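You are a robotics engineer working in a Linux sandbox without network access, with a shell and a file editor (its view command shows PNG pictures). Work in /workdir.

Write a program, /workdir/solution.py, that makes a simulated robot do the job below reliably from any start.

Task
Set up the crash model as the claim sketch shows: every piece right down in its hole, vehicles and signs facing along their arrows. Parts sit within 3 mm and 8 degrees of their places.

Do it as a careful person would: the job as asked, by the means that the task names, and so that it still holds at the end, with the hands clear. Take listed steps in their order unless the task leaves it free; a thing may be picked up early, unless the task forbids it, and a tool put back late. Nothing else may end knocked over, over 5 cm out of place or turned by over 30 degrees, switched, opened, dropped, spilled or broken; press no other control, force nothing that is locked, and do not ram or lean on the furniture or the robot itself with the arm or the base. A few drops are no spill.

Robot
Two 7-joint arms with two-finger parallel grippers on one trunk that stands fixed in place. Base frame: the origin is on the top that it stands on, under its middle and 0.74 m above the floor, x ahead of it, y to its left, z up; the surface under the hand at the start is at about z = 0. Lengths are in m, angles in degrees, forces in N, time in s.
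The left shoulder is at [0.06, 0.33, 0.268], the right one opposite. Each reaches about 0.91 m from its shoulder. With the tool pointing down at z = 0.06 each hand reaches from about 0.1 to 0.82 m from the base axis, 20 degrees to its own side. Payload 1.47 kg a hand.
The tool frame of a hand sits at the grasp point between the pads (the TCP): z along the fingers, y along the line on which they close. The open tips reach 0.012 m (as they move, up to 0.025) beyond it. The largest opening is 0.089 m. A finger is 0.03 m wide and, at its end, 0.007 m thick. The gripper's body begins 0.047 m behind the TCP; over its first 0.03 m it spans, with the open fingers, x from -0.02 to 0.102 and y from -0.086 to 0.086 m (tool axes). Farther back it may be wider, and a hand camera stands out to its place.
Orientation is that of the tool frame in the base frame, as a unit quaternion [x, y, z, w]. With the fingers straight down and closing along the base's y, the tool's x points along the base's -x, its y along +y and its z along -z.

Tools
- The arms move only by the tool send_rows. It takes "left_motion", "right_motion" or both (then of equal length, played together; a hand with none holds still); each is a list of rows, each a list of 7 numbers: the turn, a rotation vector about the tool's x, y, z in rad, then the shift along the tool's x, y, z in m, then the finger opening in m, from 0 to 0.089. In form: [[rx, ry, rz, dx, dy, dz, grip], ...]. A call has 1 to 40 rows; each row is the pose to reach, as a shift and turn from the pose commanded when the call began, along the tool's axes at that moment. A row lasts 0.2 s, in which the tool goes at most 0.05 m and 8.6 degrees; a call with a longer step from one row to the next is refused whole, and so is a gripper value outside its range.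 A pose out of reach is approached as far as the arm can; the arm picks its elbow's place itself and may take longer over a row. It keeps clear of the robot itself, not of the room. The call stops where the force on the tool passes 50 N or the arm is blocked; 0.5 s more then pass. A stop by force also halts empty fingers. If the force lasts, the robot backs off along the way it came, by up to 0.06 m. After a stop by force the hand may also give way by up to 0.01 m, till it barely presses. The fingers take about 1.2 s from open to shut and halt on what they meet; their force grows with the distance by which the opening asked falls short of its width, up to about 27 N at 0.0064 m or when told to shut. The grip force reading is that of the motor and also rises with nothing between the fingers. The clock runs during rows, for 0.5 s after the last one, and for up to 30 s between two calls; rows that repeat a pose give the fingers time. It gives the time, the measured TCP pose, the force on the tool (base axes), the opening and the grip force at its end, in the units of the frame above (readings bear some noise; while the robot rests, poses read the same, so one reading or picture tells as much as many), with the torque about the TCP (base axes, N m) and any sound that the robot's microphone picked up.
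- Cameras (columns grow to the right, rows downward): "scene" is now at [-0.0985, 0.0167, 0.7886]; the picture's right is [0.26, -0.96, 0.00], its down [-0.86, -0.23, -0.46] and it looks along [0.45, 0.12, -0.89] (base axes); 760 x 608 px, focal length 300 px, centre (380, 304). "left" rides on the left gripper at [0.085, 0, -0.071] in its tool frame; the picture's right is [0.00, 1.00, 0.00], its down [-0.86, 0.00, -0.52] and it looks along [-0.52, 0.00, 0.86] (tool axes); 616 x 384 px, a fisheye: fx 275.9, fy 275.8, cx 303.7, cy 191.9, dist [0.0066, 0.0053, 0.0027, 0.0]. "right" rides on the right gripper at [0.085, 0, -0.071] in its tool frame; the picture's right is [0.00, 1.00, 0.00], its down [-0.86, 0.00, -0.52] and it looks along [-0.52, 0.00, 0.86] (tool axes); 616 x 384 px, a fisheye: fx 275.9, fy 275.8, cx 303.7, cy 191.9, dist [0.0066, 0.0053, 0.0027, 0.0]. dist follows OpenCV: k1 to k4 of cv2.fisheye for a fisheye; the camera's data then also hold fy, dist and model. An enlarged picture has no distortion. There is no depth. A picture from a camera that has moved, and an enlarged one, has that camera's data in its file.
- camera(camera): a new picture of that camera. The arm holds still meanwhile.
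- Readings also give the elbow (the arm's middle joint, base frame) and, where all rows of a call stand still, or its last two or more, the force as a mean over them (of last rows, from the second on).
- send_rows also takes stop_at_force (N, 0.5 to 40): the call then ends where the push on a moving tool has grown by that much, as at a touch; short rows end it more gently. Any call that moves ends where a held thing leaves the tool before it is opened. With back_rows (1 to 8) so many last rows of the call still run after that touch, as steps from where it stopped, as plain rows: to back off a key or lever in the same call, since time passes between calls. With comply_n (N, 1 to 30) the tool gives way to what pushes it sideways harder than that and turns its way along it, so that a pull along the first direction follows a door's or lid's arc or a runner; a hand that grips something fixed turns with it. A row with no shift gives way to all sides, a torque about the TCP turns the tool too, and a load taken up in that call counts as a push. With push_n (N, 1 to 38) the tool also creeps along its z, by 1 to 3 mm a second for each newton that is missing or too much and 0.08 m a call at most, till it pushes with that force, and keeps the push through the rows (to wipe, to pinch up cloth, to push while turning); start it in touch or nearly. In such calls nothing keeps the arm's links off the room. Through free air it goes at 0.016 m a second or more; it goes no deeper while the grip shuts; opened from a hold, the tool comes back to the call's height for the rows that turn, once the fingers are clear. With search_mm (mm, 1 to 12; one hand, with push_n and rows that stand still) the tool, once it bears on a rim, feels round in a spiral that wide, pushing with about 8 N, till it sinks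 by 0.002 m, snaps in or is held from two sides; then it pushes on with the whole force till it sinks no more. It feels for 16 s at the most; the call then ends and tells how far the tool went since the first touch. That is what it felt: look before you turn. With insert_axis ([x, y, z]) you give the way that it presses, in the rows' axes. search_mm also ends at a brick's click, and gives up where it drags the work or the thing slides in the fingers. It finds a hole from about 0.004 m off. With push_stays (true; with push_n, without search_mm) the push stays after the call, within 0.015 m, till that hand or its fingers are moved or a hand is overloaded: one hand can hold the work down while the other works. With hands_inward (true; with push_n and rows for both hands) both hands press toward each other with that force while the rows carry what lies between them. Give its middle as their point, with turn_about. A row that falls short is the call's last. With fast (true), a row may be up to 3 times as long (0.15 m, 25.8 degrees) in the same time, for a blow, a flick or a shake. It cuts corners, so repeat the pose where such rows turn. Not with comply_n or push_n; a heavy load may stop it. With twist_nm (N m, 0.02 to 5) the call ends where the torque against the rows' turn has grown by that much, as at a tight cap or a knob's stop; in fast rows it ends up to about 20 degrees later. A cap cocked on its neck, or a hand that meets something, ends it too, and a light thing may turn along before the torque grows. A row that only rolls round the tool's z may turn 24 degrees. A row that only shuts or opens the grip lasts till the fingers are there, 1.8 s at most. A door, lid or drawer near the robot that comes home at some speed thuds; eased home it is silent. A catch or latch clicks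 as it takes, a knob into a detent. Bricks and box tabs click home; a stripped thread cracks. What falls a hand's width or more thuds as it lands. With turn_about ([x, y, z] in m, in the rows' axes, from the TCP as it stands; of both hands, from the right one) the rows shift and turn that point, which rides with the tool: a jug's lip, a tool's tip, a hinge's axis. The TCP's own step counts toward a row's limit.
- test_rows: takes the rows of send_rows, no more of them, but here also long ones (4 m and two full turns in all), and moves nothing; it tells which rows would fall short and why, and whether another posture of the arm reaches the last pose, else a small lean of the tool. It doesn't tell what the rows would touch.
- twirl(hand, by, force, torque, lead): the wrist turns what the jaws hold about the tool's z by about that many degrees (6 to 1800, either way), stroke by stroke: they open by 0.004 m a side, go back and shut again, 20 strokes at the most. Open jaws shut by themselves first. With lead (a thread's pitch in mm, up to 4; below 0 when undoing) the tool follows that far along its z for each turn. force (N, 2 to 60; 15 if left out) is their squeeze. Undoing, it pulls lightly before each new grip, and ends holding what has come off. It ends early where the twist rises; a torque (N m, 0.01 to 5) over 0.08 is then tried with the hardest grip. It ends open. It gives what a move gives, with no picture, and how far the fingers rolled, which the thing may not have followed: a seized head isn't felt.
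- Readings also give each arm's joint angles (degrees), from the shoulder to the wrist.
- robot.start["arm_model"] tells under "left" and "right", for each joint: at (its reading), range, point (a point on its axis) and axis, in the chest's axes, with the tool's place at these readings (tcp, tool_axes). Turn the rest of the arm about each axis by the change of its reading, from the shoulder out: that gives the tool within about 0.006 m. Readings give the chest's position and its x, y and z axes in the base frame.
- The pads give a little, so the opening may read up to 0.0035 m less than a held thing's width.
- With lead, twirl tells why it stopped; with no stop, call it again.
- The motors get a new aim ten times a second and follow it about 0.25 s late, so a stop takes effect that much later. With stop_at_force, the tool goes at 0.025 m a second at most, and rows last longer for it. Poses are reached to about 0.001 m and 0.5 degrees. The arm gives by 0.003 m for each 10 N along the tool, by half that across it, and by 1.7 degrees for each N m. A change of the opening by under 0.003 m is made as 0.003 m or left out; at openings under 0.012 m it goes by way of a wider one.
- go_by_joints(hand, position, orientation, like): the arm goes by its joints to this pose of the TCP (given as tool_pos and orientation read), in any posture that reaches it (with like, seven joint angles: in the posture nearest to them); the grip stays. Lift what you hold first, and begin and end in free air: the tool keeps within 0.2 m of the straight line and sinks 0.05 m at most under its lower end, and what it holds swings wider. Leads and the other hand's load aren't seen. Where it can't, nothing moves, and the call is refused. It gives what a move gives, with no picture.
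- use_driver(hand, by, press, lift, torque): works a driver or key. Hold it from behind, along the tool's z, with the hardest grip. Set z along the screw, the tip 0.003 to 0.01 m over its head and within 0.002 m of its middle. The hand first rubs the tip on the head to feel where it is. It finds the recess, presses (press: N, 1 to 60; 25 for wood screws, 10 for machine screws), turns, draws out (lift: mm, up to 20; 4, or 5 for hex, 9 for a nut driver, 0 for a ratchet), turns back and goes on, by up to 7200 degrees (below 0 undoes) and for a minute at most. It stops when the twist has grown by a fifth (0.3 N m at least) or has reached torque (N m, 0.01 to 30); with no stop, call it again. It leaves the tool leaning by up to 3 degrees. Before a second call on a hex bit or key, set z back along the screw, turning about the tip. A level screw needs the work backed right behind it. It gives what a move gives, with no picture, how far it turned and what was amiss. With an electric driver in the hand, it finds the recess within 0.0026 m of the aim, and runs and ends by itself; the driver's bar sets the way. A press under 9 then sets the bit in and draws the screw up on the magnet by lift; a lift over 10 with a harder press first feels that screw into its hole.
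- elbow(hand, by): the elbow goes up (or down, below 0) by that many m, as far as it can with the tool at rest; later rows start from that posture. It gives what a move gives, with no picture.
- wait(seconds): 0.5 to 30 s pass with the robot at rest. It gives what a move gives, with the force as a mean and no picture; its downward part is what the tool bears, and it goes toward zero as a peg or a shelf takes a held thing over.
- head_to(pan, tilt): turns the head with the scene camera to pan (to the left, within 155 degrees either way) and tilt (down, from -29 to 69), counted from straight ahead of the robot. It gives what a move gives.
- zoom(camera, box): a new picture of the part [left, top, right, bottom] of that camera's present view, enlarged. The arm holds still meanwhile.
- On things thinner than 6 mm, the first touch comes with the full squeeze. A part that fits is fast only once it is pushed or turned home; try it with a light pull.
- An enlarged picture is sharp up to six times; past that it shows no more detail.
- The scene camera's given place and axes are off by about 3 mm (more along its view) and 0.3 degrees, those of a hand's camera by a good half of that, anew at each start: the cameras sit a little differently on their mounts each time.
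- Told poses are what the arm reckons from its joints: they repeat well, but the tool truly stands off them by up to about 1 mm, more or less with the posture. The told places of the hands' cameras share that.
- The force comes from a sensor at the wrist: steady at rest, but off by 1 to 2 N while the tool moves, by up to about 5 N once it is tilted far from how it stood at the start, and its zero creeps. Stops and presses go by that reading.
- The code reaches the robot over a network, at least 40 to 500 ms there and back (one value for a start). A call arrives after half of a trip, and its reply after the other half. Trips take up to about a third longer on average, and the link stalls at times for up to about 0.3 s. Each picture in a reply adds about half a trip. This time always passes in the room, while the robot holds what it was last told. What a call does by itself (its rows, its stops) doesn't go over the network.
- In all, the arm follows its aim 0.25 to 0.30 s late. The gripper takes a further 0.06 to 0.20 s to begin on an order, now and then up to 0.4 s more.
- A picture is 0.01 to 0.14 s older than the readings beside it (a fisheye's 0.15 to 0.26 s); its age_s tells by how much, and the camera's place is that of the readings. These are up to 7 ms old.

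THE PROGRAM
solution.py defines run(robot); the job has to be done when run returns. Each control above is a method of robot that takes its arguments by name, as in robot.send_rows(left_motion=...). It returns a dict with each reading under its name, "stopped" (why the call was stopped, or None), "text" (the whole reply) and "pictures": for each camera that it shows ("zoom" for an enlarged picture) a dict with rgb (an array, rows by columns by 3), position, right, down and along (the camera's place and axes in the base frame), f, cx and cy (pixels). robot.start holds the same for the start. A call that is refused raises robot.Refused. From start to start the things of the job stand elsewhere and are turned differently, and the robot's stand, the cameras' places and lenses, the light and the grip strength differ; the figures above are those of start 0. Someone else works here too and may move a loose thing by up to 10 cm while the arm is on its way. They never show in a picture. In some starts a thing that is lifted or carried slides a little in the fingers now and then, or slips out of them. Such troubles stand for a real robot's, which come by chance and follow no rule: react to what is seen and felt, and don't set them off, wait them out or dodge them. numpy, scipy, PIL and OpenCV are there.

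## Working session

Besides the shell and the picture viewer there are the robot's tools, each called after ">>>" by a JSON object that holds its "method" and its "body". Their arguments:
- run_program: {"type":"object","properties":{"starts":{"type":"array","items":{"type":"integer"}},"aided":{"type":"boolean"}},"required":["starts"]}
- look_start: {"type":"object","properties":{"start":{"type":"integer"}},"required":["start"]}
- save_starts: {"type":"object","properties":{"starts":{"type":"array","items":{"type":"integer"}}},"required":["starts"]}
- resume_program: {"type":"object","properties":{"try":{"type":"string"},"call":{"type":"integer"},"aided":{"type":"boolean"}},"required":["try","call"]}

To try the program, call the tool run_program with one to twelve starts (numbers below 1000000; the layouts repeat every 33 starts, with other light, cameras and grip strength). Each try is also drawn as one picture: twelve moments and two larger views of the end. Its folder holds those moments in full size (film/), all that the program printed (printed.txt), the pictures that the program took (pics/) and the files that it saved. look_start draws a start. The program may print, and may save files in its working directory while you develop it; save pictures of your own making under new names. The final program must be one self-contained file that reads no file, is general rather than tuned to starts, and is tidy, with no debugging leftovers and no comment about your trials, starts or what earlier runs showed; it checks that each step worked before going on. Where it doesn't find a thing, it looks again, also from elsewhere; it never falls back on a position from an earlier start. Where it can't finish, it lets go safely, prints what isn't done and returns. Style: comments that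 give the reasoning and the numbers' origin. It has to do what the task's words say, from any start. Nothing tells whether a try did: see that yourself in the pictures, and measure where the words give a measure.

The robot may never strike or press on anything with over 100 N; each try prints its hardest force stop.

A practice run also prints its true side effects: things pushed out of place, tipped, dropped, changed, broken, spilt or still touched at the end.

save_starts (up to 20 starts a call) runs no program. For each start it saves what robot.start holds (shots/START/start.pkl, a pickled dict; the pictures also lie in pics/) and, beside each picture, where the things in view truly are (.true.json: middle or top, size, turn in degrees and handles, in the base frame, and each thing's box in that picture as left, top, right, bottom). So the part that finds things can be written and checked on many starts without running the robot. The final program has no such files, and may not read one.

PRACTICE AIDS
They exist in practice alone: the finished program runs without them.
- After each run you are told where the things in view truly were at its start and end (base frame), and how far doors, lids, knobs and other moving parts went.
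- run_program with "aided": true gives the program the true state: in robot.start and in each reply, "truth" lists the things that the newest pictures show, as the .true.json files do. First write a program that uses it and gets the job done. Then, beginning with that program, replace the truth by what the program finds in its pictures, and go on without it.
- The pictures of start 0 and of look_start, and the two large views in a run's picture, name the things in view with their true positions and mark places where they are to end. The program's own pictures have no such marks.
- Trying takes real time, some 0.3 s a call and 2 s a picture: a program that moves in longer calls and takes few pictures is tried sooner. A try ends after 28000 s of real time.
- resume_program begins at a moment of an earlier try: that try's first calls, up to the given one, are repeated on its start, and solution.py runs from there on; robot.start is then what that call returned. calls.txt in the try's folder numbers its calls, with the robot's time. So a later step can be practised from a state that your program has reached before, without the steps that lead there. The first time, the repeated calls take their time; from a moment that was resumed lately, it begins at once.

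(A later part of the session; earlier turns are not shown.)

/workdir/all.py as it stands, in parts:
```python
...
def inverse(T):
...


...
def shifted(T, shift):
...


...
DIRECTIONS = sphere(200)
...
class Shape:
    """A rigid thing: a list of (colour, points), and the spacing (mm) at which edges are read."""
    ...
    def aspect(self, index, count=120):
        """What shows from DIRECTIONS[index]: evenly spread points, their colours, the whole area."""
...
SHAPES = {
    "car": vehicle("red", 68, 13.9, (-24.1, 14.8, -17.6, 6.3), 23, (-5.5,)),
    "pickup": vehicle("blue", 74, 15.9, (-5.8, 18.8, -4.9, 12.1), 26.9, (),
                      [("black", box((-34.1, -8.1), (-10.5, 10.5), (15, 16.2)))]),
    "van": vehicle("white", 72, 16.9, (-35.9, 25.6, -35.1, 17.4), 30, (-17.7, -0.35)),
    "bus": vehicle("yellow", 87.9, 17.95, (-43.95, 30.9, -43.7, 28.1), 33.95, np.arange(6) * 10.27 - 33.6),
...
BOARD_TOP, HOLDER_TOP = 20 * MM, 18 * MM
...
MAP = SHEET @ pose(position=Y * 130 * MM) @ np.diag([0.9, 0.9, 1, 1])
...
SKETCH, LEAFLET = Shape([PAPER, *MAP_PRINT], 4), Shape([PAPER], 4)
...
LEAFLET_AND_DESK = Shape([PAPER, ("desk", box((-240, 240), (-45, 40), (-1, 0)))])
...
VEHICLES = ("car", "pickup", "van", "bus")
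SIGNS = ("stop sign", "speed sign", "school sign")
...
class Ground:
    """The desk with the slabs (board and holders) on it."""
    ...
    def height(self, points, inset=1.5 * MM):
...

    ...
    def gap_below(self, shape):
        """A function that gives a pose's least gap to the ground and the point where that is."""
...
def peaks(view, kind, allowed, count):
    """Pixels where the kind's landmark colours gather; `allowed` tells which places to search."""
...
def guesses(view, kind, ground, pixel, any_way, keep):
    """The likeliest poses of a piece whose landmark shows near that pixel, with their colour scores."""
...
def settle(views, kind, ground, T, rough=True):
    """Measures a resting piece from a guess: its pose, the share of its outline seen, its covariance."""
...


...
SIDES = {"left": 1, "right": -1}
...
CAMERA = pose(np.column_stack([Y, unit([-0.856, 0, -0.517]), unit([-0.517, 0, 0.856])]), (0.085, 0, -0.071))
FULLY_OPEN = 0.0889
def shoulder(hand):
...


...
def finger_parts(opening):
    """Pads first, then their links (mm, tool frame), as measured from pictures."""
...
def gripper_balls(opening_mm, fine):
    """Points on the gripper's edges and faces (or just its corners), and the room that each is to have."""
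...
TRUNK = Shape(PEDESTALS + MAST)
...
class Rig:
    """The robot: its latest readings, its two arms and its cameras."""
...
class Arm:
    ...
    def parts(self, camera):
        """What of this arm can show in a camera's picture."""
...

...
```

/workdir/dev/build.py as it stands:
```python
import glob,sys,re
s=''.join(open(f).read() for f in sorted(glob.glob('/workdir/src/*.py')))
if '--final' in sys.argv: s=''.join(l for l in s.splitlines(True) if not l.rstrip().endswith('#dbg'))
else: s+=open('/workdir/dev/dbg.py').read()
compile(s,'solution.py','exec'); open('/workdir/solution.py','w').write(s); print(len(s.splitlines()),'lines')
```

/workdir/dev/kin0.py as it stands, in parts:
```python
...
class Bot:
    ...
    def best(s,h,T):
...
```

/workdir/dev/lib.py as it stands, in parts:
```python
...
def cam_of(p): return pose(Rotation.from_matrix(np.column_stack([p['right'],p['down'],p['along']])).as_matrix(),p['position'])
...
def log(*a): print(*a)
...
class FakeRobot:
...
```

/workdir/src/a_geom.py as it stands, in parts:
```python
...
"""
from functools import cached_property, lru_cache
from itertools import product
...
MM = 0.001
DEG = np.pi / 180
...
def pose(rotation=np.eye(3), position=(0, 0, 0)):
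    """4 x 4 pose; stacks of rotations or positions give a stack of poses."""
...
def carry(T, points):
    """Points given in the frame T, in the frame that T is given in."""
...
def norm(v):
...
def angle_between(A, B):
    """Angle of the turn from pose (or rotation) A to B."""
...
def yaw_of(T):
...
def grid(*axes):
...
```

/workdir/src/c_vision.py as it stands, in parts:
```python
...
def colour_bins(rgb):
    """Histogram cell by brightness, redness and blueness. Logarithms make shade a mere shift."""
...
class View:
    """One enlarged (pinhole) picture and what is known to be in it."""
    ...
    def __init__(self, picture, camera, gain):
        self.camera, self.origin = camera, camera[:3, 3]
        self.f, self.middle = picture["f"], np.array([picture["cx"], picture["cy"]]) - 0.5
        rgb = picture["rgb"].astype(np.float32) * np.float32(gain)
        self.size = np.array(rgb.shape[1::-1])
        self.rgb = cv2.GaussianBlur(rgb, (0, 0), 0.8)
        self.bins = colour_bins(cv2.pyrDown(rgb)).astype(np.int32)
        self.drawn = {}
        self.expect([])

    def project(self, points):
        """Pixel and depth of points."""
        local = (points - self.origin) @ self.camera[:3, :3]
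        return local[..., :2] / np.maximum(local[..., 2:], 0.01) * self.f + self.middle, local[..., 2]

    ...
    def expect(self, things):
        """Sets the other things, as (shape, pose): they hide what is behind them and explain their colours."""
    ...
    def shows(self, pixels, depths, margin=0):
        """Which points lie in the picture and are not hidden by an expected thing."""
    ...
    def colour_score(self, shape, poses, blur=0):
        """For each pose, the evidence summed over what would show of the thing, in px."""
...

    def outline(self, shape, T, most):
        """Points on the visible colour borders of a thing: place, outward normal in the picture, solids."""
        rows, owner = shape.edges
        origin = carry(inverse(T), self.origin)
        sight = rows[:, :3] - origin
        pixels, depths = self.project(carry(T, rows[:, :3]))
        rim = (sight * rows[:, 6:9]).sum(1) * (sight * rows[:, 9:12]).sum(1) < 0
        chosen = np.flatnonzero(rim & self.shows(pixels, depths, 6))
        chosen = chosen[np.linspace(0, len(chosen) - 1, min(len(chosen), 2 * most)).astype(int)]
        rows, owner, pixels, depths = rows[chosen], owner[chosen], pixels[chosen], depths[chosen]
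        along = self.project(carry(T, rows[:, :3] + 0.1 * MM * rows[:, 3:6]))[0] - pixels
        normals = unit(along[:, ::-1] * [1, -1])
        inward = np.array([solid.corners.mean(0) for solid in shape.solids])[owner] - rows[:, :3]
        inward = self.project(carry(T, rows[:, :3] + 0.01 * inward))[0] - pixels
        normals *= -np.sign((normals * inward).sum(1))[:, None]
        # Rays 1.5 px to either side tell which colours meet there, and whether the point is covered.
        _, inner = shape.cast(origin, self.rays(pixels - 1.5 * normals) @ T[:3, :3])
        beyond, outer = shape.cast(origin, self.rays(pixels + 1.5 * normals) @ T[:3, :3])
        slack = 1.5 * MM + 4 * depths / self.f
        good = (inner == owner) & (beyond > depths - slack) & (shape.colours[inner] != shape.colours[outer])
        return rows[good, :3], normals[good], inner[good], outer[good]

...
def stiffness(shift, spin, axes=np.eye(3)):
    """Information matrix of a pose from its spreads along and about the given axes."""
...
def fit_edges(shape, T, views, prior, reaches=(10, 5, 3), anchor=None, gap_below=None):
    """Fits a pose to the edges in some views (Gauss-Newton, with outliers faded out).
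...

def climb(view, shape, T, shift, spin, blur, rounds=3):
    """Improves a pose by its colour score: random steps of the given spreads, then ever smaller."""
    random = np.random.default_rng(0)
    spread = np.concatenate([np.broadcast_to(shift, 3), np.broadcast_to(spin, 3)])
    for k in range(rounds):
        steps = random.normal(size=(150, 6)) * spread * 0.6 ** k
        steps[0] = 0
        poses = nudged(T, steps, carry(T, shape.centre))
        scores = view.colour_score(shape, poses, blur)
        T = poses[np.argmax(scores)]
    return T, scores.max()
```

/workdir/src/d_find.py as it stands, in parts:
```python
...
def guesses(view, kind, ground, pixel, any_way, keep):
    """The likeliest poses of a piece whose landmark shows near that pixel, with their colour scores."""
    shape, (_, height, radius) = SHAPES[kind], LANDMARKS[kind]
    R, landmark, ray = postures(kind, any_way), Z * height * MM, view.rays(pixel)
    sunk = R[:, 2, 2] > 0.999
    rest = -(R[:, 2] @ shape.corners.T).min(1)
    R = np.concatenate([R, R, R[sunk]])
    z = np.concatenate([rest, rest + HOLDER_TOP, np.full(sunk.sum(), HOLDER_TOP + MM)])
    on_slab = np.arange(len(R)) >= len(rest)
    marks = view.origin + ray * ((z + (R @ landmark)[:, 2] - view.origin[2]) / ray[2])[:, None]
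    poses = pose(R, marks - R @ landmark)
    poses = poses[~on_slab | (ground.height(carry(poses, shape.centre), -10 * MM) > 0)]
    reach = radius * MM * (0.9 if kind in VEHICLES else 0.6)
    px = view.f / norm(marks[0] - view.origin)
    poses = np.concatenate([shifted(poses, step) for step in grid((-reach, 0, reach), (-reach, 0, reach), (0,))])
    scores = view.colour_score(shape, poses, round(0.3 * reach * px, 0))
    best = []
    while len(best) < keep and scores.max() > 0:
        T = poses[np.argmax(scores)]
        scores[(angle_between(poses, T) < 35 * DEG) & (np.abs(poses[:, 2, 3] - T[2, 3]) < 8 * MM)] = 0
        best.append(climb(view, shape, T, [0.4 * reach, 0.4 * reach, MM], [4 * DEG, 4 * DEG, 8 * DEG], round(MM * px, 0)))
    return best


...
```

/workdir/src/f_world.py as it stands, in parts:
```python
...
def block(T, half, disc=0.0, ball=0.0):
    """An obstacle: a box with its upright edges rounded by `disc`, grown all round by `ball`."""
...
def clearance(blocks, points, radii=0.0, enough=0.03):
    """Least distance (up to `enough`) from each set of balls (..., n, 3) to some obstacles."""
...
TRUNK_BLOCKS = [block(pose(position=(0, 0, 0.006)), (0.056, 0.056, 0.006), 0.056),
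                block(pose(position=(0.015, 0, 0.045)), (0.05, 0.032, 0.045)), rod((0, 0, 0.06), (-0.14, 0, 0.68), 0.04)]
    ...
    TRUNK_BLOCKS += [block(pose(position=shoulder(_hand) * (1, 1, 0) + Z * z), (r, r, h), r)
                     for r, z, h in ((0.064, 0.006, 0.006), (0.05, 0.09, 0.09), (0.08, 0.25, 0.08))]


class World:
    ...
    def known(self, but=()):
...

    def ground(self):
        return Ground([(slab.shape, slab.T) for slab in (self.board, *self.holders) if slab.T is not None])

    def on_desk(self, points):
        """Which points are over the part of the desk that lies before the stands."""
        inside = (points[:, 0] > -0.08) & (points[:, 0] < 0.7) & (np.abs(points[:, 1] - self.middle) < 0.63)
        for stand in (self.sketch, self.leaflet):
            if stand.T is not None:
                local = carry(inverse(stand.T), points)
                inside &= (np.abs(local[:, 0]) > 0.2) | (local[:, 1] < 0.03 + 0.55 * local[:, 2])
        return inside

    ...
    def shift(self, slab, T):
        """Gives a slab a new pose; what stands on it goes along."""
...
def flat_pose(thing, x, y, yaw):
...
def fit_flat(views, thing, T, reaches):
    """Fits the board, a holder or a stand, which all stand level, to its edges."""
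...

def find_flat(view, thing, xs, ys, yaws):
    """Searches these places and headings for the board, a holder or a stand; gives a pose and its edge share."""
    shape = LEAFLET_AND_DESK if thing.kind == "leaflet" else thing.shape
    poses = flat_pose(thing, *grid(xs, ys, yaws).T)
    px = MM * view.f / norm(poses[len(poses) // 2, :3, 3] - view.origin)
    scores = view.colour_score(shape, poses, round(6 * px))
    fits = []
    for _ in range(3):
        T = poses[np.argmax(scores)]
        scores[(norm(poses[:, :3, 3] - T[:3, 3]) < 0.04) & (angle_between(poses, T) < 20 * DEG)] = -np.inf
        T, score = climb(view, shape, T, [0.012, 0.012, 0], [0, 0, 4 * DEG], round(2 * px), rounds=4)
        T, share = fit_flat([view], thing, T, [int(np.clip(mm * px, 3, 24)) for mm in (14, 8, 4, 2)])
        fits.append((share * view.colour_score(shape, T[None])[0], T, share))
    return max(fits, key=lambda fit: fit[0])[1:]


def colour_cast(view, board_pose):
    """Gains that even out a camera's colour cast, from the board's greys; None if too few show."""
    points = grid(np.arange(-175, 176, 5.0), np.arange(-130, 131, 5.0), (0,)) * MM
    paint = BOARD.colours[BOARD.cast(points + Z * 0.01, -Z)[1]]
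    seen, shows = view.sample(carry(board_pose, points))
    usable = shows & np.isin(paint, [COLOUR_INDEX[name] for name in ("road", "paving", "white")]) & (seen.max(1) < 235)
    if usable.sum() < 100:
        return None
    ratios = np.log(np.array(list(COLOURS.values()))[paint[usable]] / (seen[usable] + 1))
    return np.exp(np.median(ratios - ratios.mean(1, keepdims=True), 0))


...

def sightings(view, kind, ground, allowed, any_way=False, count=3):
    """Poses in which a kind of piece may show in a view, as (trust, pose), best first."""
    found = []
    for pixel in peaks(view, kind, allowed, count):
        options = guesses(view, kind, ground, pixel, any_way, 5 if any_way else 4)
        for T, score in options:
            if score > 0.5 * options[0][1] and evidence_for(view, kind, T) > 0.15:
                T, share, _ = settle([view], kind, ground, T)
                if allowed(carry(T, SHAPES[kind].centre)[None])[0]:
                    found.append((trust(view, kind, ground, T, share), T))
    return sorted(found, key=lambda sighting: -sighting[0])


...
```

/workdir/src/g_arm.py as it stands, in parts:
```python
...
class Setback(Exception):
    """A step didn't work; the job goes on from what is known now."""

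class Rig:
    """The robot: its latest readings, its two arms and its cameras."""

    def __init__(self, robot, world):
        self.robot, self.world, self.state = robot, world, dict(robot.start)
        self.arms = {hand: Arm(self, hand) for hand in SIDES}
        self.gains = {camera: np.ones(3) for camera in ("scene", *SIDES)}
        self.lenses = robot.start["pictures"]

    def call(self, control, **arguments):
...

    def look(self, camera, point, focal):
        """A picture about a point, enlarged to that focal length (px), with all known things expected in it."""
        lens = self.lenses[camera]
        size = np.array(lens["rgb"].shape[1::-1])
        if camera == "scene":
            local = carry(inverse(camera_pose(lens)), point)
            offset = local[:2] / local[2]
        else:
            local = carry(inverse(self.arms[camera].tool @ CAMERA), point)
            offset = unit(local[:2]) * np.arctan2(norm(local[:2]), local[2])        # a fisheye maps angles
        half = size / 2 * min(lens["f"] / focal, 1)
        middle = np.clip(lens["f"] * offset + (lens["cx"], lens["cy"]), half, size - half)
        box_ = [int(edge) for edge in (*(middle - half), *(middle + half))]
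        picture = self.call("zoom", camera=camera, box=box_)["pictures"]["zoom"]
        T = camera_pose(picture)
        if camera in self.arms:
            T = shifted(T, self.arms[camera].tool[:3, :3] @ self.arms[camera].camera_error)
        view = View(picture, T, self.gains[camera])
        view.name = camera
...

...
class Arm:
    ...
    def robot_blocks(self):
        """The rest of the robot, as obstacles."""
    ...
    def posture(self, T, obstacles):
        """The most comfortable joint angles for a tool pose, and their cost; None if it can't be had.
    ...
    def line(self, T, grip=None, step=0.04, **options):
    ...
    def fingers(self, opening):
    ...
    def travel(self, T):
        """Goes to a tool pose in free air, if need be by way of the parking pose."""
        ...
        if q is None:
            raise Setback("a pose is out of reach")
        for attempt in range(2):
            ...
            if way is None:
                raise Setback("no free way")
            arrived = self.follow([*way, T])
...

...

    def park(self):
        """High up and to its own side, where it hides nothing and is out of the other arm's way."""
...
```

View /workdir/v/m.png

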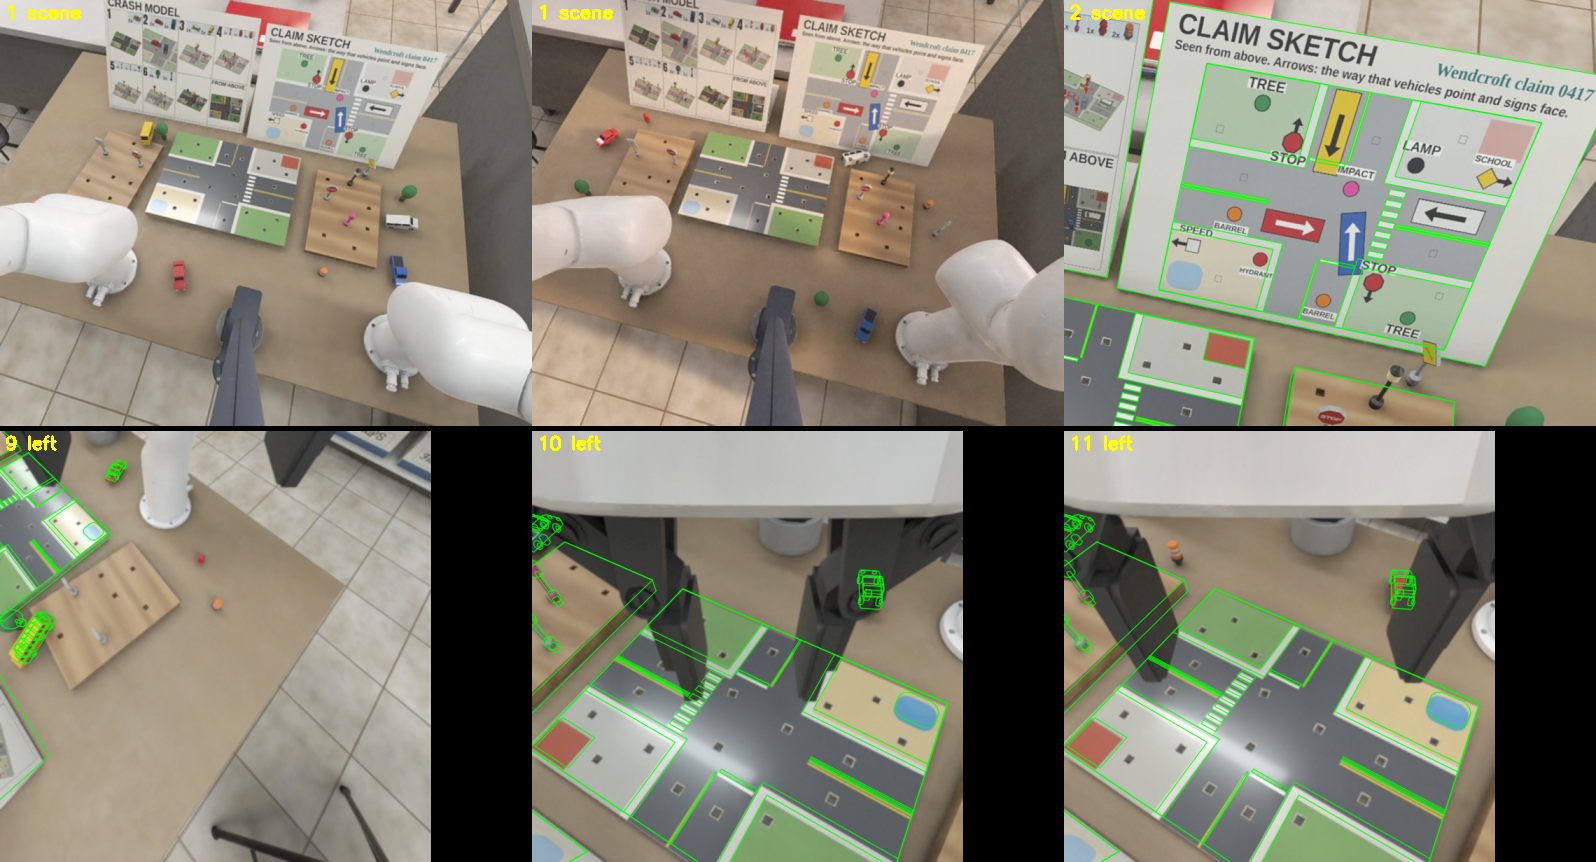

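```bash
cd /workdir && python - <<'EOF'
s=open('src/c_vision.py').read()
s=s.replace('''def climb(view, shape, T, shift, spin, blur, rounds=3):
    """Improves a pose by its colour score: random steps of the given spreads, then ever smaller."""''','''def climb(score, shape, T, shift, spin, rounds=3):
    """Improves a pose by a score: random steps of the given spreads, then ever smaller."""''')
s=s.replace("        scores = view.colour_score(shape, poses, blur)\n        T = poses[np.argmax(scores)]","        scores = score(poses)\n        T = poses[np.argmax(scores)]")
s=s.replace('''    def outline(self, shape, T, most):''','''    def warm_rim_score(self, shape, poses, margin):
        """For each pose of a wooden slab, by how much its rim is redder than the desk just beside it."""
        half = shape.corners.max(0) * (1, 1, 0)
        along = np.linspace(-0.8, 0.8, 9)
        outward = np.repeat([X, -X, Y, -Y], len(along), 0)
        rim = (outward + np.cross(Z, outward) * np.tile(along, 4)[:, None]) * half
        warmth = cv2.GaussianBlur(np.log((self.rgb[..., 0] + 12) / (self.rgb[..., 2] + 12)), (0, 0), 1.5)
        values, seen = [], True
        for points in (rim - margin * outward, rim + margin * outward - Z * HOLDER_TOP):
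            pixels, depths = self.project(carry(poses, points))
            column, row = np.moveaxis(np.clip(pixels, 0, self.size - 1).astype(int), -1, 0)
            values.append(warmth[row, column])
            seen = seen & self.shows(pixels, depths)
        # Wood and desk differ by about 0.2. A step of more than twice that is something else.
        return ((0.2 - np.abs(np.clip(values[0] - values[1], -0.1, 0.4) - 0.2)) * seen).sum(1)

    def outline(self, shape, T, most):''')
open('src/c_vision.py','w').write(s)
s=open('src/d_find.py').read()
s=s.replace("        best.append(climb(view, shape, T, [0.4 * reach, 0.4 * reach, MM], [4 * DEG, 4 * DEG, 8 * DEG], round(MM * px, 0)))",
"        score = partial(view.colour_score, shape, blur=round(MM * px, 0))\n        best.append(climb(score, shape, T, [0.4 * reach, 0.4 * reach, MM], [4 * DEG, 4 * DEG, 8 * DEG]))")
open('src/d_find.py','w').write(s)
s=open('src/a_geom.py').read()
s=s.replace("cached_property, lru_cache","cached_property, lru_cache, partial")
open('src/a_geom.py','w').write(s)
s=open('src/f_world.py').read()
a=s.index("def find_flat"); b=s.index("def colour_cast")
s=s[:a]+'''def find_flat(view, thing, xs, ys, yaws):
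    """Searches these places and headings for the board, a holder or a stand; gives a pose and its edge share."""
    shape = LEAFLET_AND_DESK if thing.kind == "leaflet" else thing.shape
    poses = flat_pose(thing, *grid(xs, ys, yaws).T)
    px = MM * view.f / norm(poses[len(poses) // 2, :3, 3] - view.origin)

    def score(poses, mm):
        if thing.kind == "holder":
            return view.warm_rim_score(shape, poses, 3 * mm * MM)
        return view.colour_score(shape, poses, round(mm * px))

    scores, fits = score(poses, 6), []
    for _ in range(5):
        T = poses[np.argmax(scores)]
        scores[(norm(poses[:, :3, 3] - T[:3, 3]) < 0.04) & (angle_between(poses, T) < 20 * DEG)] = -np.inf
        T, _ = climb(partial(score, mm=2), shape, T, [0.012, 0.012, 0], [0, 0, 4 * DEG], rounds=4)
        T, share = fit_flat([view], thing, T, [int(np.clip(mm * px, 3, 24)) for mm in (14, 8, 4, 2)])
        fits.append((share ** 2 * score(T[None], 2)[0], T, share))
    return max(fits, key=lambda fit: fit[0])[1:]


'''+s[b:]
s=s.replace('''        inside = (points[:, 0] > -0.08) & (points[:, 0] < 0.7) & (np.abs(points[:, 1] - self.middle) < 0.63)
''','''        inside = (points[:, 0] > -0.05) & (points[:, 0] < 0.7) & (np.abs(points[:, 1] - self.middle) < 0.62)
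        inside &= clearance(TRUNK_BLOCKS, points[:, None]) > 4 * MM
''').replace("(local[:, 1] < 0.03 + 0.55 * local[:, 2])","(local[:, 1] < 0.55 * local[:, 2])")
s=s.replace('''for r, z, h in ((0.064, 0.006, 0.006), (0.05, 0.09, 0.09), (0.08, 0.25, 0.08))]
''','''for r, z, h in ((0.064, 0.006, 0.006), (0.05, 0.09, 0.09), (0.08, 0.25, 0.08))]
    TRUNK_BLOCKS.append(block(pose(position=(-0.005, shoulder(_hand)[1], 0.04)), (0.03, 0.03, 0.04)))        # its plugs
''')
open('src/f_world.py','w').write(s)
EOF
cat > dev/t8.py <<'EOF'
exec(open('/workdir/dev/lib.py').read())
for n in range(33):
    st=pickle.load(open('shots/%d/start.pkl'%n,'rb')); w=World(); rig=Rig(FakeRobot(st),w); p=st['pictures']['scene']
    tr=json.load(open('shots/%d/pics/000_scene.true.json'%n))
    def mk(g):
        v=View(p,cam_of(p),g); v.name='scene'; v.body=[(TRUNK,pose())]+[q for a in rig.arms.values() for q in a.parts('scene')]; return v
    v=mk(1); across, ahead = np.arange(-0.7, 0.71, 0.025), -90 * DEG
    T,sh=find_flat(rig.expect(v),w.board,np.arange(0.15, 0.5, 0.025), across[10:-10], np.arange(0, 360, 10) * DEG); w.board.T=T
    g=colour_cast(v,T); v=mk(g); out='%2d %s B %s %.2f'%(n,g.round(2),(T[:2,3]/MM).round(),sh); y=T[1,3]
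    for t in (w.sketch,w.leaflet):
        T,sh=find_flat(rig.expect(v),t,np.arange(0.4, 0.68, 0.02), across, ahead + np.arange(-30, 31, 6) * DEG); t.T=T; out+=' | %4.0f %4.0f %.2f'%(T[0,3]/MM,(T[1,3]-y)/MM,sh)
    for t in w.holders:
        T,sh=find_flat(rig.expect(v),t,np.arange(0.15, 0.55, 0.025), across, np.arange(0, 180, 10) * DEG); t.T=T; out+=' |H %4.0f %4.0f %3.0f %.2f'%(T[0,3]/MM,(T[1,3]-y)/MM,yaw_of(T)/DEG,sh)
    print(out)
EOF
ls shots/0/pics; python dev/t8.py
```

```text
000_left.json
000_left.png
000_left.true.json
000_right.json
000_right.png
000_right.true.json
000_scene.json
000_scene.png
000_scene.true.json
 0 [0.98 1.   1.02] B [347. 122.] 0.85 |  523 -224 0.83 |  529  210 0.90 |H  338 -314  90 0.95 |H  338 -314  90 0.95
 1 [0.99 0.99 1.02] B [342. 114.] 0.85 |  526 -234 0.81 |  632  244 0.31 |H  338 -307  92 0.91 |H  338 -307  92 0.91
 2 [1.01 0.99 1.  ] B [301.  16.] 0.81 |  465 -267 0.81 |  479  222 0.90 |H  311 -298  87 0.95 |H  311 -298  87 0.95
 3 [0.99 1.   1.01] B [348.  24.] 0.90 |  530 -288 0.83 |  518  247 0.90 |H  337 -315  90 0.81 |H  337 -315  90 0.81
 4 [1.01 0.99 1.  ] B [299.  69.] 0.89 |  485 -253 0.80 |  473  229 0.47 |H  279 -315  84 0.89 |H  279 -315  84 0.89
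 5 [0.99 0.98 1.03] B [345. 217.] 0.85 |  505 -240 0.79 |  518  232 0.93 |H  360 -291  89 0.98 |H  360 -291  89 0.98
 6 [0.9  1.01 1.09] B [349. 117.] 0.88 |  527 -225 0.84 |  530  237 0.95 |H  333 -314  90 0.69 |H  333 -314  90 0.69
 7 [0.98 1.   1.02] B [351.  68.] 0.88 |  517 -230 0.81 |  506  275 0.85 |H  342 -316  90 0.93 |H  342 -316  90 0.93
 8 [0.99 0.99 1.02] B [353. 117.] 0.85 |  535 -242 0.82 |  534  280 0.85 |H  327 -305  87 0.91 |H  327 -305  87 0.91
 9 [1.03 1.   0.97] B [347.  20.] 0.89 |  537 -233 0.80 |  533  208 0.93 |H  337 -315  90 0.84 |H  337 -315  90 0.84
10 [1.   0.98 1.02] B [346. 124.] 0.87 |  524 -224 0.81 |  637  285 0.26 |H  345 -309  88 0.93 |H  345 -309  88 0.93
11 [0.96 0.99 1.04] B [349. 220.] 0.88 |  534 -217 0.82 |  663  282 0.31 |H  385 -309  89 0.96 |H  385 -309  89 0.96
12 [1.02 0.99 0.98] B [345.  21.] 0.80 |  520 -265 0.78 |  522  232 0.88 |H  316 -300  94 0.75 |H  316 -300  94 0.75
13 [1.   0.99 1.01] B [346. 116.] 0.83 |  536 -217 0.82 |  516  248 0.95 |H  347 -300  88 0.97 |H  347 -300  88 0.97
14 [0.99 1.   1.01] B [349.  15.] 0.87 |  528 -220 0.80 |  524  224 0.84 |H  340 -315  90 0.87 |H  340 -315  90 0.87
15 [0.99 0.98 1.03] B [349. -30.] 0.87 |  527 -224 0.81 |  529  220 0.95 |H  340 -314  90 0.88 |H  340 -314  90 0.88
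16 [0.95 1.   1.05] B [347. 123.] 0.85 |  508 -266 0.83 |  525  224 0.94 |H  336 -315  90 0.95 |H  336 -315  90 0.95
17 [1.02 0.99 0.99] B [ 344. -179.] 0.84 |  506 -270 0.80 |  523  226 0.97 |H  371  351  88 0.69 |H  371  351  88 0.69
18 [0.98 0.99 1.03] B [300. 173.] 0.84 |  489 -233 0.81 |  484  235 0.83 |H  289 -314  90 0.84 |H  289 -314  90 0.84
19 [0.94 0.98 1.08] B [350. 117.] 0.84 |  526 -215 0.80 |  618  258 0.26 |H  341 -315  90 0.93 |H  341 -315  90 0.93
20 [0.95 0.99 1.06] B [352.  73.] 0.85 |  519 -243 0.86 |  606  295 0.63 |H  352 -316  86 0.94 |H  352 -316  86 0.94
21 [0.95 0.99 1.06] B [355.  66.] 0.86 |  546 -255 0.84 |  511  180 0.49 |H  346 -314  90 0.86 |H  346 -314  90 0.86
22 [1. 1. 1.] B [344. -85.] 0.86 |  508 -278 0.85 |  519  238 0.96 |H  327  315  90 0.75 |H  327  315  90 0.75
23 [0.97 0.99 1.04] B [345. 119.] 0.87 |  527 -222 0.83 |  518  240 0.89 |H  335 -313  90 0.88 |H  335 -313  90 0.88
24 [1.08 0.99 0.94] B [354. -76.] 0.84 |  545 -241 0.77 |  533  218 0.91 |H  360 -319  91 0.84 |H  360 -319  91 0.84
25 [1.03 1.   0.97] B [349.  24.] 0.81 |  523 -273 0.77 |  521  169 0.86 |H  334 -304  93 0.80 |H  334 -304  93 0.80
26 [0.98 1.   1.03] B [353. 122.] 0.86 |  535 -228 0.82 |  584  212 0.28 |H  327 -356  88 0.72 |H  327 -356  88 0.72
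27 [1.04 1.   0.96] B [348.  22.] 0.84 |  527 -226 0.84 |  525  228 0.90 |H  333 -313  91 0.81 |H  333 -313  91 0.81
28 [0.98 0.99 1.03] B [350.  75.] 0.85 |  529 -224 0.79 |  535  213 0.86 |H  340 -315  90 0.95 |H  340 -315  90 0.95
29 [0.95 1.   1.05] B [352.  22.] 0.87 |  534 -236 0.82 |  521  266 0.46 |H  343 -315  90 0.79 |H  343 -315  90 0.79
30 [1.   0.99 1.01] B [348.  19.] 0.85 |  524 -248 0.82 |  532  224 0.89 |H  336 -314  90 0.84 |H  336 -314  90 0.84
31 [1.   1.01 1.  ] B [299. -28.] 0.81 |  460 -264 0.80 |  543  277 0.30 |H  291 -295  93 0.64 |H  291 -295  93 0.64
32 [1.08 1.   0.93] B [350. 123.] 0.82 |  522 -221 0.85 |  521  211 0.84 |H  323 -303  95 0.93 |H  323 -303  95 0.93
```

```bash
cd /workdir && python - <<'EOF'
s=open('src/f_world.py').read()
s=s.replace('''def find_flat(view, thing, xs, ys, yaws):
    """Searches these places and headings for the board, a holder or a stand; gives a pose and its edge share."""
    shape = LEAFLET_AND_DESK if thing.kind == "leaflet" else thing.shape
    poses = flat_pose(thing, *grid(xs, ys, yaws).T)
    px = MM * view.f / norm(poses[len(poses) // 2, :3, 3] - view.origin)
''','''def find_flat(view, thing, ground):
    """Searches the free desk for the board, a holder or a stand; gives a pose and its edge share."""
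    shape = LEAFLET_AND_DESK if thing.kind == "leaflet" else thing.shape
    if thing.kind in ("board", "holder"):
        xs, yaws = np.arange(0.1, 0.55, 0.025), np.arange(0, 360 if thing.kind == "board" else 180, 10)
    else:        # a stand faces the robot from the back of the desk
        xs, yaws = np.arange(0.36, 0.7, 0.02), np.arange(-120, -59, 6)
    poses = flat_pose(thing, *grid(xs, np.arange(-0.7, 0.71, 0.025), yaws * DEG).T)
    pixels, _ = view.project(poses[:, :3, 3])
    in_view = (np.abs(pixels / view.size - 0.5) < 0.7).all(1)
    poses = poses[in_view & (ground.height(poses[:, :3, 3], -0.06 * (thing.kind == "holder")) == 0)]
    if not len(poses):
        return None, 0.0
    px = MM * view.f / np.median(norm(poses[:, :3, 3] - view.origin))
''')
s=s.replace('''    def ground(self):
        return Ground([(slab.shape, slab.T) for slab in (self.board, *self.holders) if slab.T is not None])''','''    def ground(self, but=None):
        return Ground([(slab.shape, slab.T) for slab in (self.board, *self.holders) if slab.T is not None and slab is not but])''')
a=s.index("def sightings"); 
s=s[:a]+'''class Sighting:
    """A pose in which a kind of piece may show in a view, fitted to the edges there."""

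    def __init__(self, view, kind, ground, T, rough=True):
        self.view, self.kind = view, kind
        self.T, self.share, self.covariance = settle([view], kind, ground, T, rough)
        self.centre = carry(self.T, SHAPES[kind].centre)
        self.gap = ground.gap_below(SHAPES[kind])(self.T)[0]
        self.weigh()

    def weigh(self):
        """Trust runs from 0 to 1: the edges must fit, the colours agree, and the piece rest on something.

        Of two rivals for the same pixels, the one that explains more of them has the higher merit.
        """
        evidence, area = evidence_for(self.view, self.kind, self.T)
        self.trust = self.share * np.clip(0.5 + 0.35 * evidence, 0, 1) / (1 + (self.gap / (9 * MM)) ** 4) * (evidence > 0.15)
        self.merit = self.trust ** 2 * evidence * area


def sightings(view, kind, ground, allowed, any_way=False, count=3):
    found = []
    for pixel in peaks(view, kind, allowed, count):
        options = guesses(view, kind, ground, pixel, any_way, 5 if any_way else 4)
        found += [Sighting(view, kind, ground, T) for T, score in options
                  if score > 0.5 * options[0][1] and evidence_for(view, kind, T)[0] > 0.15]
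    return [sighting for sighting in found if allowed(sighting.centre[None])[0]]


def evidence_for(view, kind, T):
    """The mean colour evidence over the area within a piece's outline (what is hidden gives none), and that area."""
    shape = SHAPES[kind]
    centre = carry(T, shape.centre)
    area = shape.aspect(int(np.argmax(DIRECTIONS @ (T[:3, :3].T @ (view.origin - centre)))))[2]
    return view.colour_score(shape, T[None])[0] / (area * (view.f / view.project(centre)[1]) ** 2), area
'''
open('src/f_world.py','w').write(s)
EOF
cat > src/i_survey.py <<'EOF'


# ---------------------------------------------------------------- taking stock

# Large pieces are looked for first: once found, they can't be taken for smaller ones.
SEARCH_ORDER = [(*VEHICLES, "tree"), (*SIGNS, "marker", "barrel", "lamp"), ("hydrant",)]
SURE = 0.5     # least trust in a sighting


class Survey:
    """Finds the things on the desk and keeps track of them."""

    def __init__(self, rig):
        self.rig, self.world = rig, rig.world
        self.mirages = []       # (kind, place) where a close look showed no such piece

    def take_stock(self):
        world = self.world
        for arm in self.rig.arms.values():        # straight up first: nothing is known of the desk yet
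            arm.line(shifted(arm.aim, np.array([-0.05, 0, 0.12])))
        self.park()
        self.find_furnishings([world.board, world.sketch, world.leaflet, *world.holders])
        if world.board.T is None or world.sketch.T is None:
            raise Setback("the board or the sketch is not to be seen")
        pairs = [[world.board], [world.sketch, world.leaflet], world.holders]
        world.middle = np.median([np.mean([thing.T[1, 3] for thing in pair]) for pair in pairs
                                  if all(thing.T is not None for thing in pair)])
        for arm in self.rig.arms.values():
            self.calibrate(arm)
            arm.park()
        self.read_sketch()
        self.search()

    def park(self):
        for arm in self.rig.arms.values():
            arm.park()

    def wide_views(self):
        """Ever other views of the desk as a whole."""
        for pan in (None, 0, 25, -25):
            if pan is not None:
                self.rig.turn_head(pan)
            yield self.rig.look("scene", np.array([0.3, self.world.middle + (pan or 0) * 0.01, 0]), 480)
        for hand, side in SIDES.items():
            yield self.rig.look(hand, np.array([0.35, 0.3 * side, 0]), 330)

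    def find_furnishings(self, missing):
        """Finds the board, stands or holders, wherever they are on the desk; tells whether all were found."""
        for view in self.wide_views():
            for thing in list(missing):
                T, share = find_flat(self.rig.expect(view, thing), thing, self.world.ground(thing))
                log(thing.kind, None if T is None else (T[:3, 3] / MM, "yaw %.1f share %.2f" % (yaw_of(T) / DEG, share)))  #dbg
                if share > 0.5:
                    self.world.shift(thing, T)
                    missing = [other for other in missing if other is not thing]
                    if thing is self.world.board:
                        self.balance(view)
            if not missing:
                return True
        return False

    def balance(self, view):
        """Takes the colour cast out of a view, and of that camera's later ones."""
        gain = colour_cast(self.rig.expect(view, self.world.board), self.world.board.T)
        if gain is not None:
            self.rig.gains[view.name] = self.rig.gains[view.name] * gain
            view.tint(gain)

    def calibrate(self, arm):
        """Measures how a hand's camera sits on its mount, from where the pads show against the board."""
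        self.go_and_see(arm, self.world.board.T[:3, 3], 0.3)
        errors = []
        for opening in (0.03, 0.05, FULLY_OPEN):
            arm.fingers(opening)
            view = self.rig.look(arm.hand, carry(arm.tool, Z * 0.02), 520)
            self.balance(view)
            view.expect([])
            T, share, _ = fit_edges(Shape(finger_parts(arm.gap)[:4]), arm.tool, [view], stiffness(2 * MM, 0.05 * DEG), (14, 8, 4, 3))
            errors += [-carry(inverse(arm.tool), T[:3, 3])] * int(share > 0.35)
            log("pads", arm.hand, -carry(inverse(arm.tool), T[:3, 3]) / MM, "share %.2f" % share)  #dbg
        if errors:
            arm.camera_error = np.median(errors, 0)

    def read_sketch(self):
        """Reads the sketch with the scene camera or, where that leaves doubt, with a hand's."""
        sketch = self.world.sketch
        middle = carry(sketch.T @ MAP, np.zeros(3))
        for camera in ("scene", "right", "left"):
            if camera != "scene":
                self.go_and_see(self.rig.arms[camera], middle, 0.36, (50, 35, 65), towards=-sketch.T[:3, 1])
            view = self.rig.look(camera, middle, 1200 if camera == "scene" else 450)
            T = fit_edges(SKETCH, sketch.T, [self.rig.expect(view, sketch)], stiffness(0.01, 2 * DEG), (12, 8, 5, 3, 3))[0]
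            self.world.places = read_sketch(view, T)
            self.park()
            if self.world.places:
                return
        raise Setback("the sketch can't be read")

    def viewpoints(self, arm, point, distance, heights, towards):
        """Tool poses from which the hand's camera has a free sight of a point, the handiest first.

        `heights` are elevations in degrees, in order of preference; `towards` is a preferred side.
        """
        obstacles = self.world.obstacles() + arm.robot_blocks()
        points, room = gripper_balls(round(FULLY_OPEN / MM), False)
        options = []
        for rank, azimuth in product(range(len(heights)), np.arange(0, 360, 30) * DEG):
            elevation = heights[rank] * DEG
            outward = np.array([np.cos(azimuth) * np.cos(elevation), np.sin(azimuth) * np.cos(elevation), np.sin(elevation)])
            right = np.array([np.sin(azimuth), -np.cos(azimuth), 0])
            T = pose(np.column_stack([right, np.cross(right, outward), -outward]), point + distance * outward) @ inverse(CAMERA)
            cost = arm.posture(T, obstacles)[1]
            if np.isfinite(cost) and clearance(obstacles, carry(T, points), room) > 0.025:
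                sight = point + np.arange(0.055, distance, 0.01)[:, None] * outward
                hidden = clearance(obstacles, sight) < 0.012
                options.append((cost + 0.5 * rank + 4 * hidden + 0.3 * angle_between(T, arm.tool) - 4 * outward @ towards, T))
        return [T for _, T in sorted(options, key=lambda option: option[0])]

    def go_and_see(self, arm, point, distance, heights=(65, 80, 50), towards=np.zeros(3)):
        arm.make_way_for()
        for T in self.viewpoints(arm, point, distance, heights, towards)[:4]:
            try:
                return arm.travel(T)
            except NoWay:
                continue
        raise NoWay("no viewpoint can be reached")

    def lost(self):
        held = [arm.load for arm in self.rig.arms.values()]
        return [piece for piece in self.world.pieces if piece.T is None and piece not in held]

    def spot(self, views, any_way=False, sure=SURE):
        """Looks for the lost pieces in some views."""
        ground = self.world.ground()
        for kinds in SEARCH_ORDER:
            found = [sighting for kind in kinds if any(piece.kind == kind for piece in self.lost()) for view in views
                     for sighting in sightings(self.rig.expect(view), kind, ground, self.world.on_desk, any_way)]
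            found = [sighting for sighting in found if sighting.trust > sure and not any(
                kind == sighting.kind and norm(place - sighting.centre) < 0.02 for kind, place in self.mirages)]
            for sighting in sorted(found, key=lambda sighting: -sighting.merit):
                piece = next((piece for piece in self.lost() if piece.kind == sighting.kind), None)
                if piece:
                    self.rig.expect(sighting.view)        # what has been found since may explain it
                    sighting.weigh()
                    if sighting.trust > sure and all(norm(other.centre - sighting.centre) > 0.018
                                                     for other in self.world.known() if other in self.world.pieces):
                        piece.T, piece.measured, piece.place = sighting.T, False, None
                        log("  found", piece.kind, sighting.view.name, "%.2f" % sighting.trust, (piece.centre / MM).round(), "up %.2f" % piece.T[2, 2])  #dbg

    def search(self):
        """Searches the desk till no piece is lost: from the head, then by hand where the head can't see.

        A second round looks at everything by hand, also for pieces that lean on something.
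        """
        desk = grid(np.arange(-0.04, 0.66, 0.02), self.world.middle + np.arange(-0.6, 0.61, 0.02), (0.025,))
        desk = desk[self.world.on_desk(desk)]
        self.park()
        views = [self.rig.look("scene", np.array([x, self.world.middle + y, 0]), 1600)
                 for x, y in product((0.07, 0.25, 0.47), (-0.45, -0.15, 0.15, 0.45))]
        self.spot(views)
        for thorough in (False, True):
            unseen = desk if thorough else self.beyond(desk, views)
            while self.lost() and len(unseen):
                crowd = norm(unseen[:, None] - unseen) < 0.11
                near = crowd[np.argmax(crowd.sum(1))]
                point = unseen[near].mean(0)
                unseen = unseen[~near]
                for arm in sorted(self.rig.arms.values(), key=lambda arm: -point[1] * SIDES[arm.hand]):
                    try:
                        self.go_and_see(arm, point, 0.38)
                    except NoWay:
                        continue
                    view = self.rig.look(arm.hand, point, 720)
                    self.spot([view], thorough, SURE - 0.1 * thorough)
                    unseen = self.beyond(unseen, [view])
                    break
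            if not thorough:
                self.spot(views, True)

    def beyond(self, points, views):
        """Those points round which no view would show a whole piece."""
        for view in views:
            around = points[:, None] + 0.025 * np.array([X, -X, Y, -Y]) + 0.03 * Z
            points = points[~self.rig.expect(view).shows(*view.project(around)).all(1)]
        return points
EOF
python - <<'EOF'
s=open('/workdir/src/c_vision.py').read()
s=s.replace('''        rgb = picture["rgb"].astype(np.float32) * np.float32(gain)
        self.size = np.array(rgb.shape[1::-1])
        self.rgb = cv2.GaussianBlur(rgb, (0, 0), 0.8)
        self.bins = colour_bins(cv2.pyrDown(rgb)).astype(np.int32)
        self.drawn = {}
        self.expect([])
''','''        rgb = picture["rgb"].astype(np.float32)
        self.size = np.array(rgb.shape[1::-1])
        self.rgb, self.halved = cv2.GaussianBlur(rgb, (0, 0), 0.8), cv2.pyrDown(rgb)
        self.drawn = {}
        self.tint(gain)

    def tint(self, gain):
        self.rgb, self.halved = self.rgb * np.float32(gain), self.halved * np.float32(gain)
        self.bins = colour_bins(self.halved).astype(np.int32)
        self.expect([])
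''')
open('/workdir/src/c_vision.py','w').write(s)
s=open('/workdir/src/g_arm.py').read()
s=s.replace('''class Rig:''','''class NoWay(Setback):
    """A move can't be planned; nothing has moved."""


class Rig:''')
s=s.replace('raise Setback("a pose is out of reach")','raise NoWay("a pose is out of reach")').replace('raise Setback("no free way")','raise NoWay("no free way")')
s=s.replace('self.lenses = robot.start["pictures"]','self.lenses = dict(robot.start["pictures"])')
s=s.replace('''    def look(self, camera, point, focal):''','''    def turn_head(self, pan):
        self.call("head_to", pan=pan, tilt=62)
        self.lenses["scene"] = self.call("camera", camera="scene")["pictures"]["scene"]

    def look(self, camera, point, focal):''')
s=s.replace('''    def park(self):''','''    def make_way_for(self):
        """One arm works at a time."""
        self.other.park()

    def park(self):''')
open('/workdir/src/g_arm.py','w').write(s)
EOF
cat > src/z_run.py <<'EOF'


def run(robot):
    world = World()
    rig = Rig(robot, world)
    survey = Survey(rig)
    survey.take_stock()
    log("lost", [p.kind for p in survey.lost()], rig.state["time_s"])
    _pickle.dump(dict(things=[(t.kind, t.T) for t in [world.board, *world.holders, world.sketch, world.leaflet, *world.pieces]], middle=world.middle, places=[(p.hole, p.on_board, p.kind) for p in world.places]), open("world.pkl", "wb"))
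EOF
python dev/build.py
```

```text
1611 lines
```

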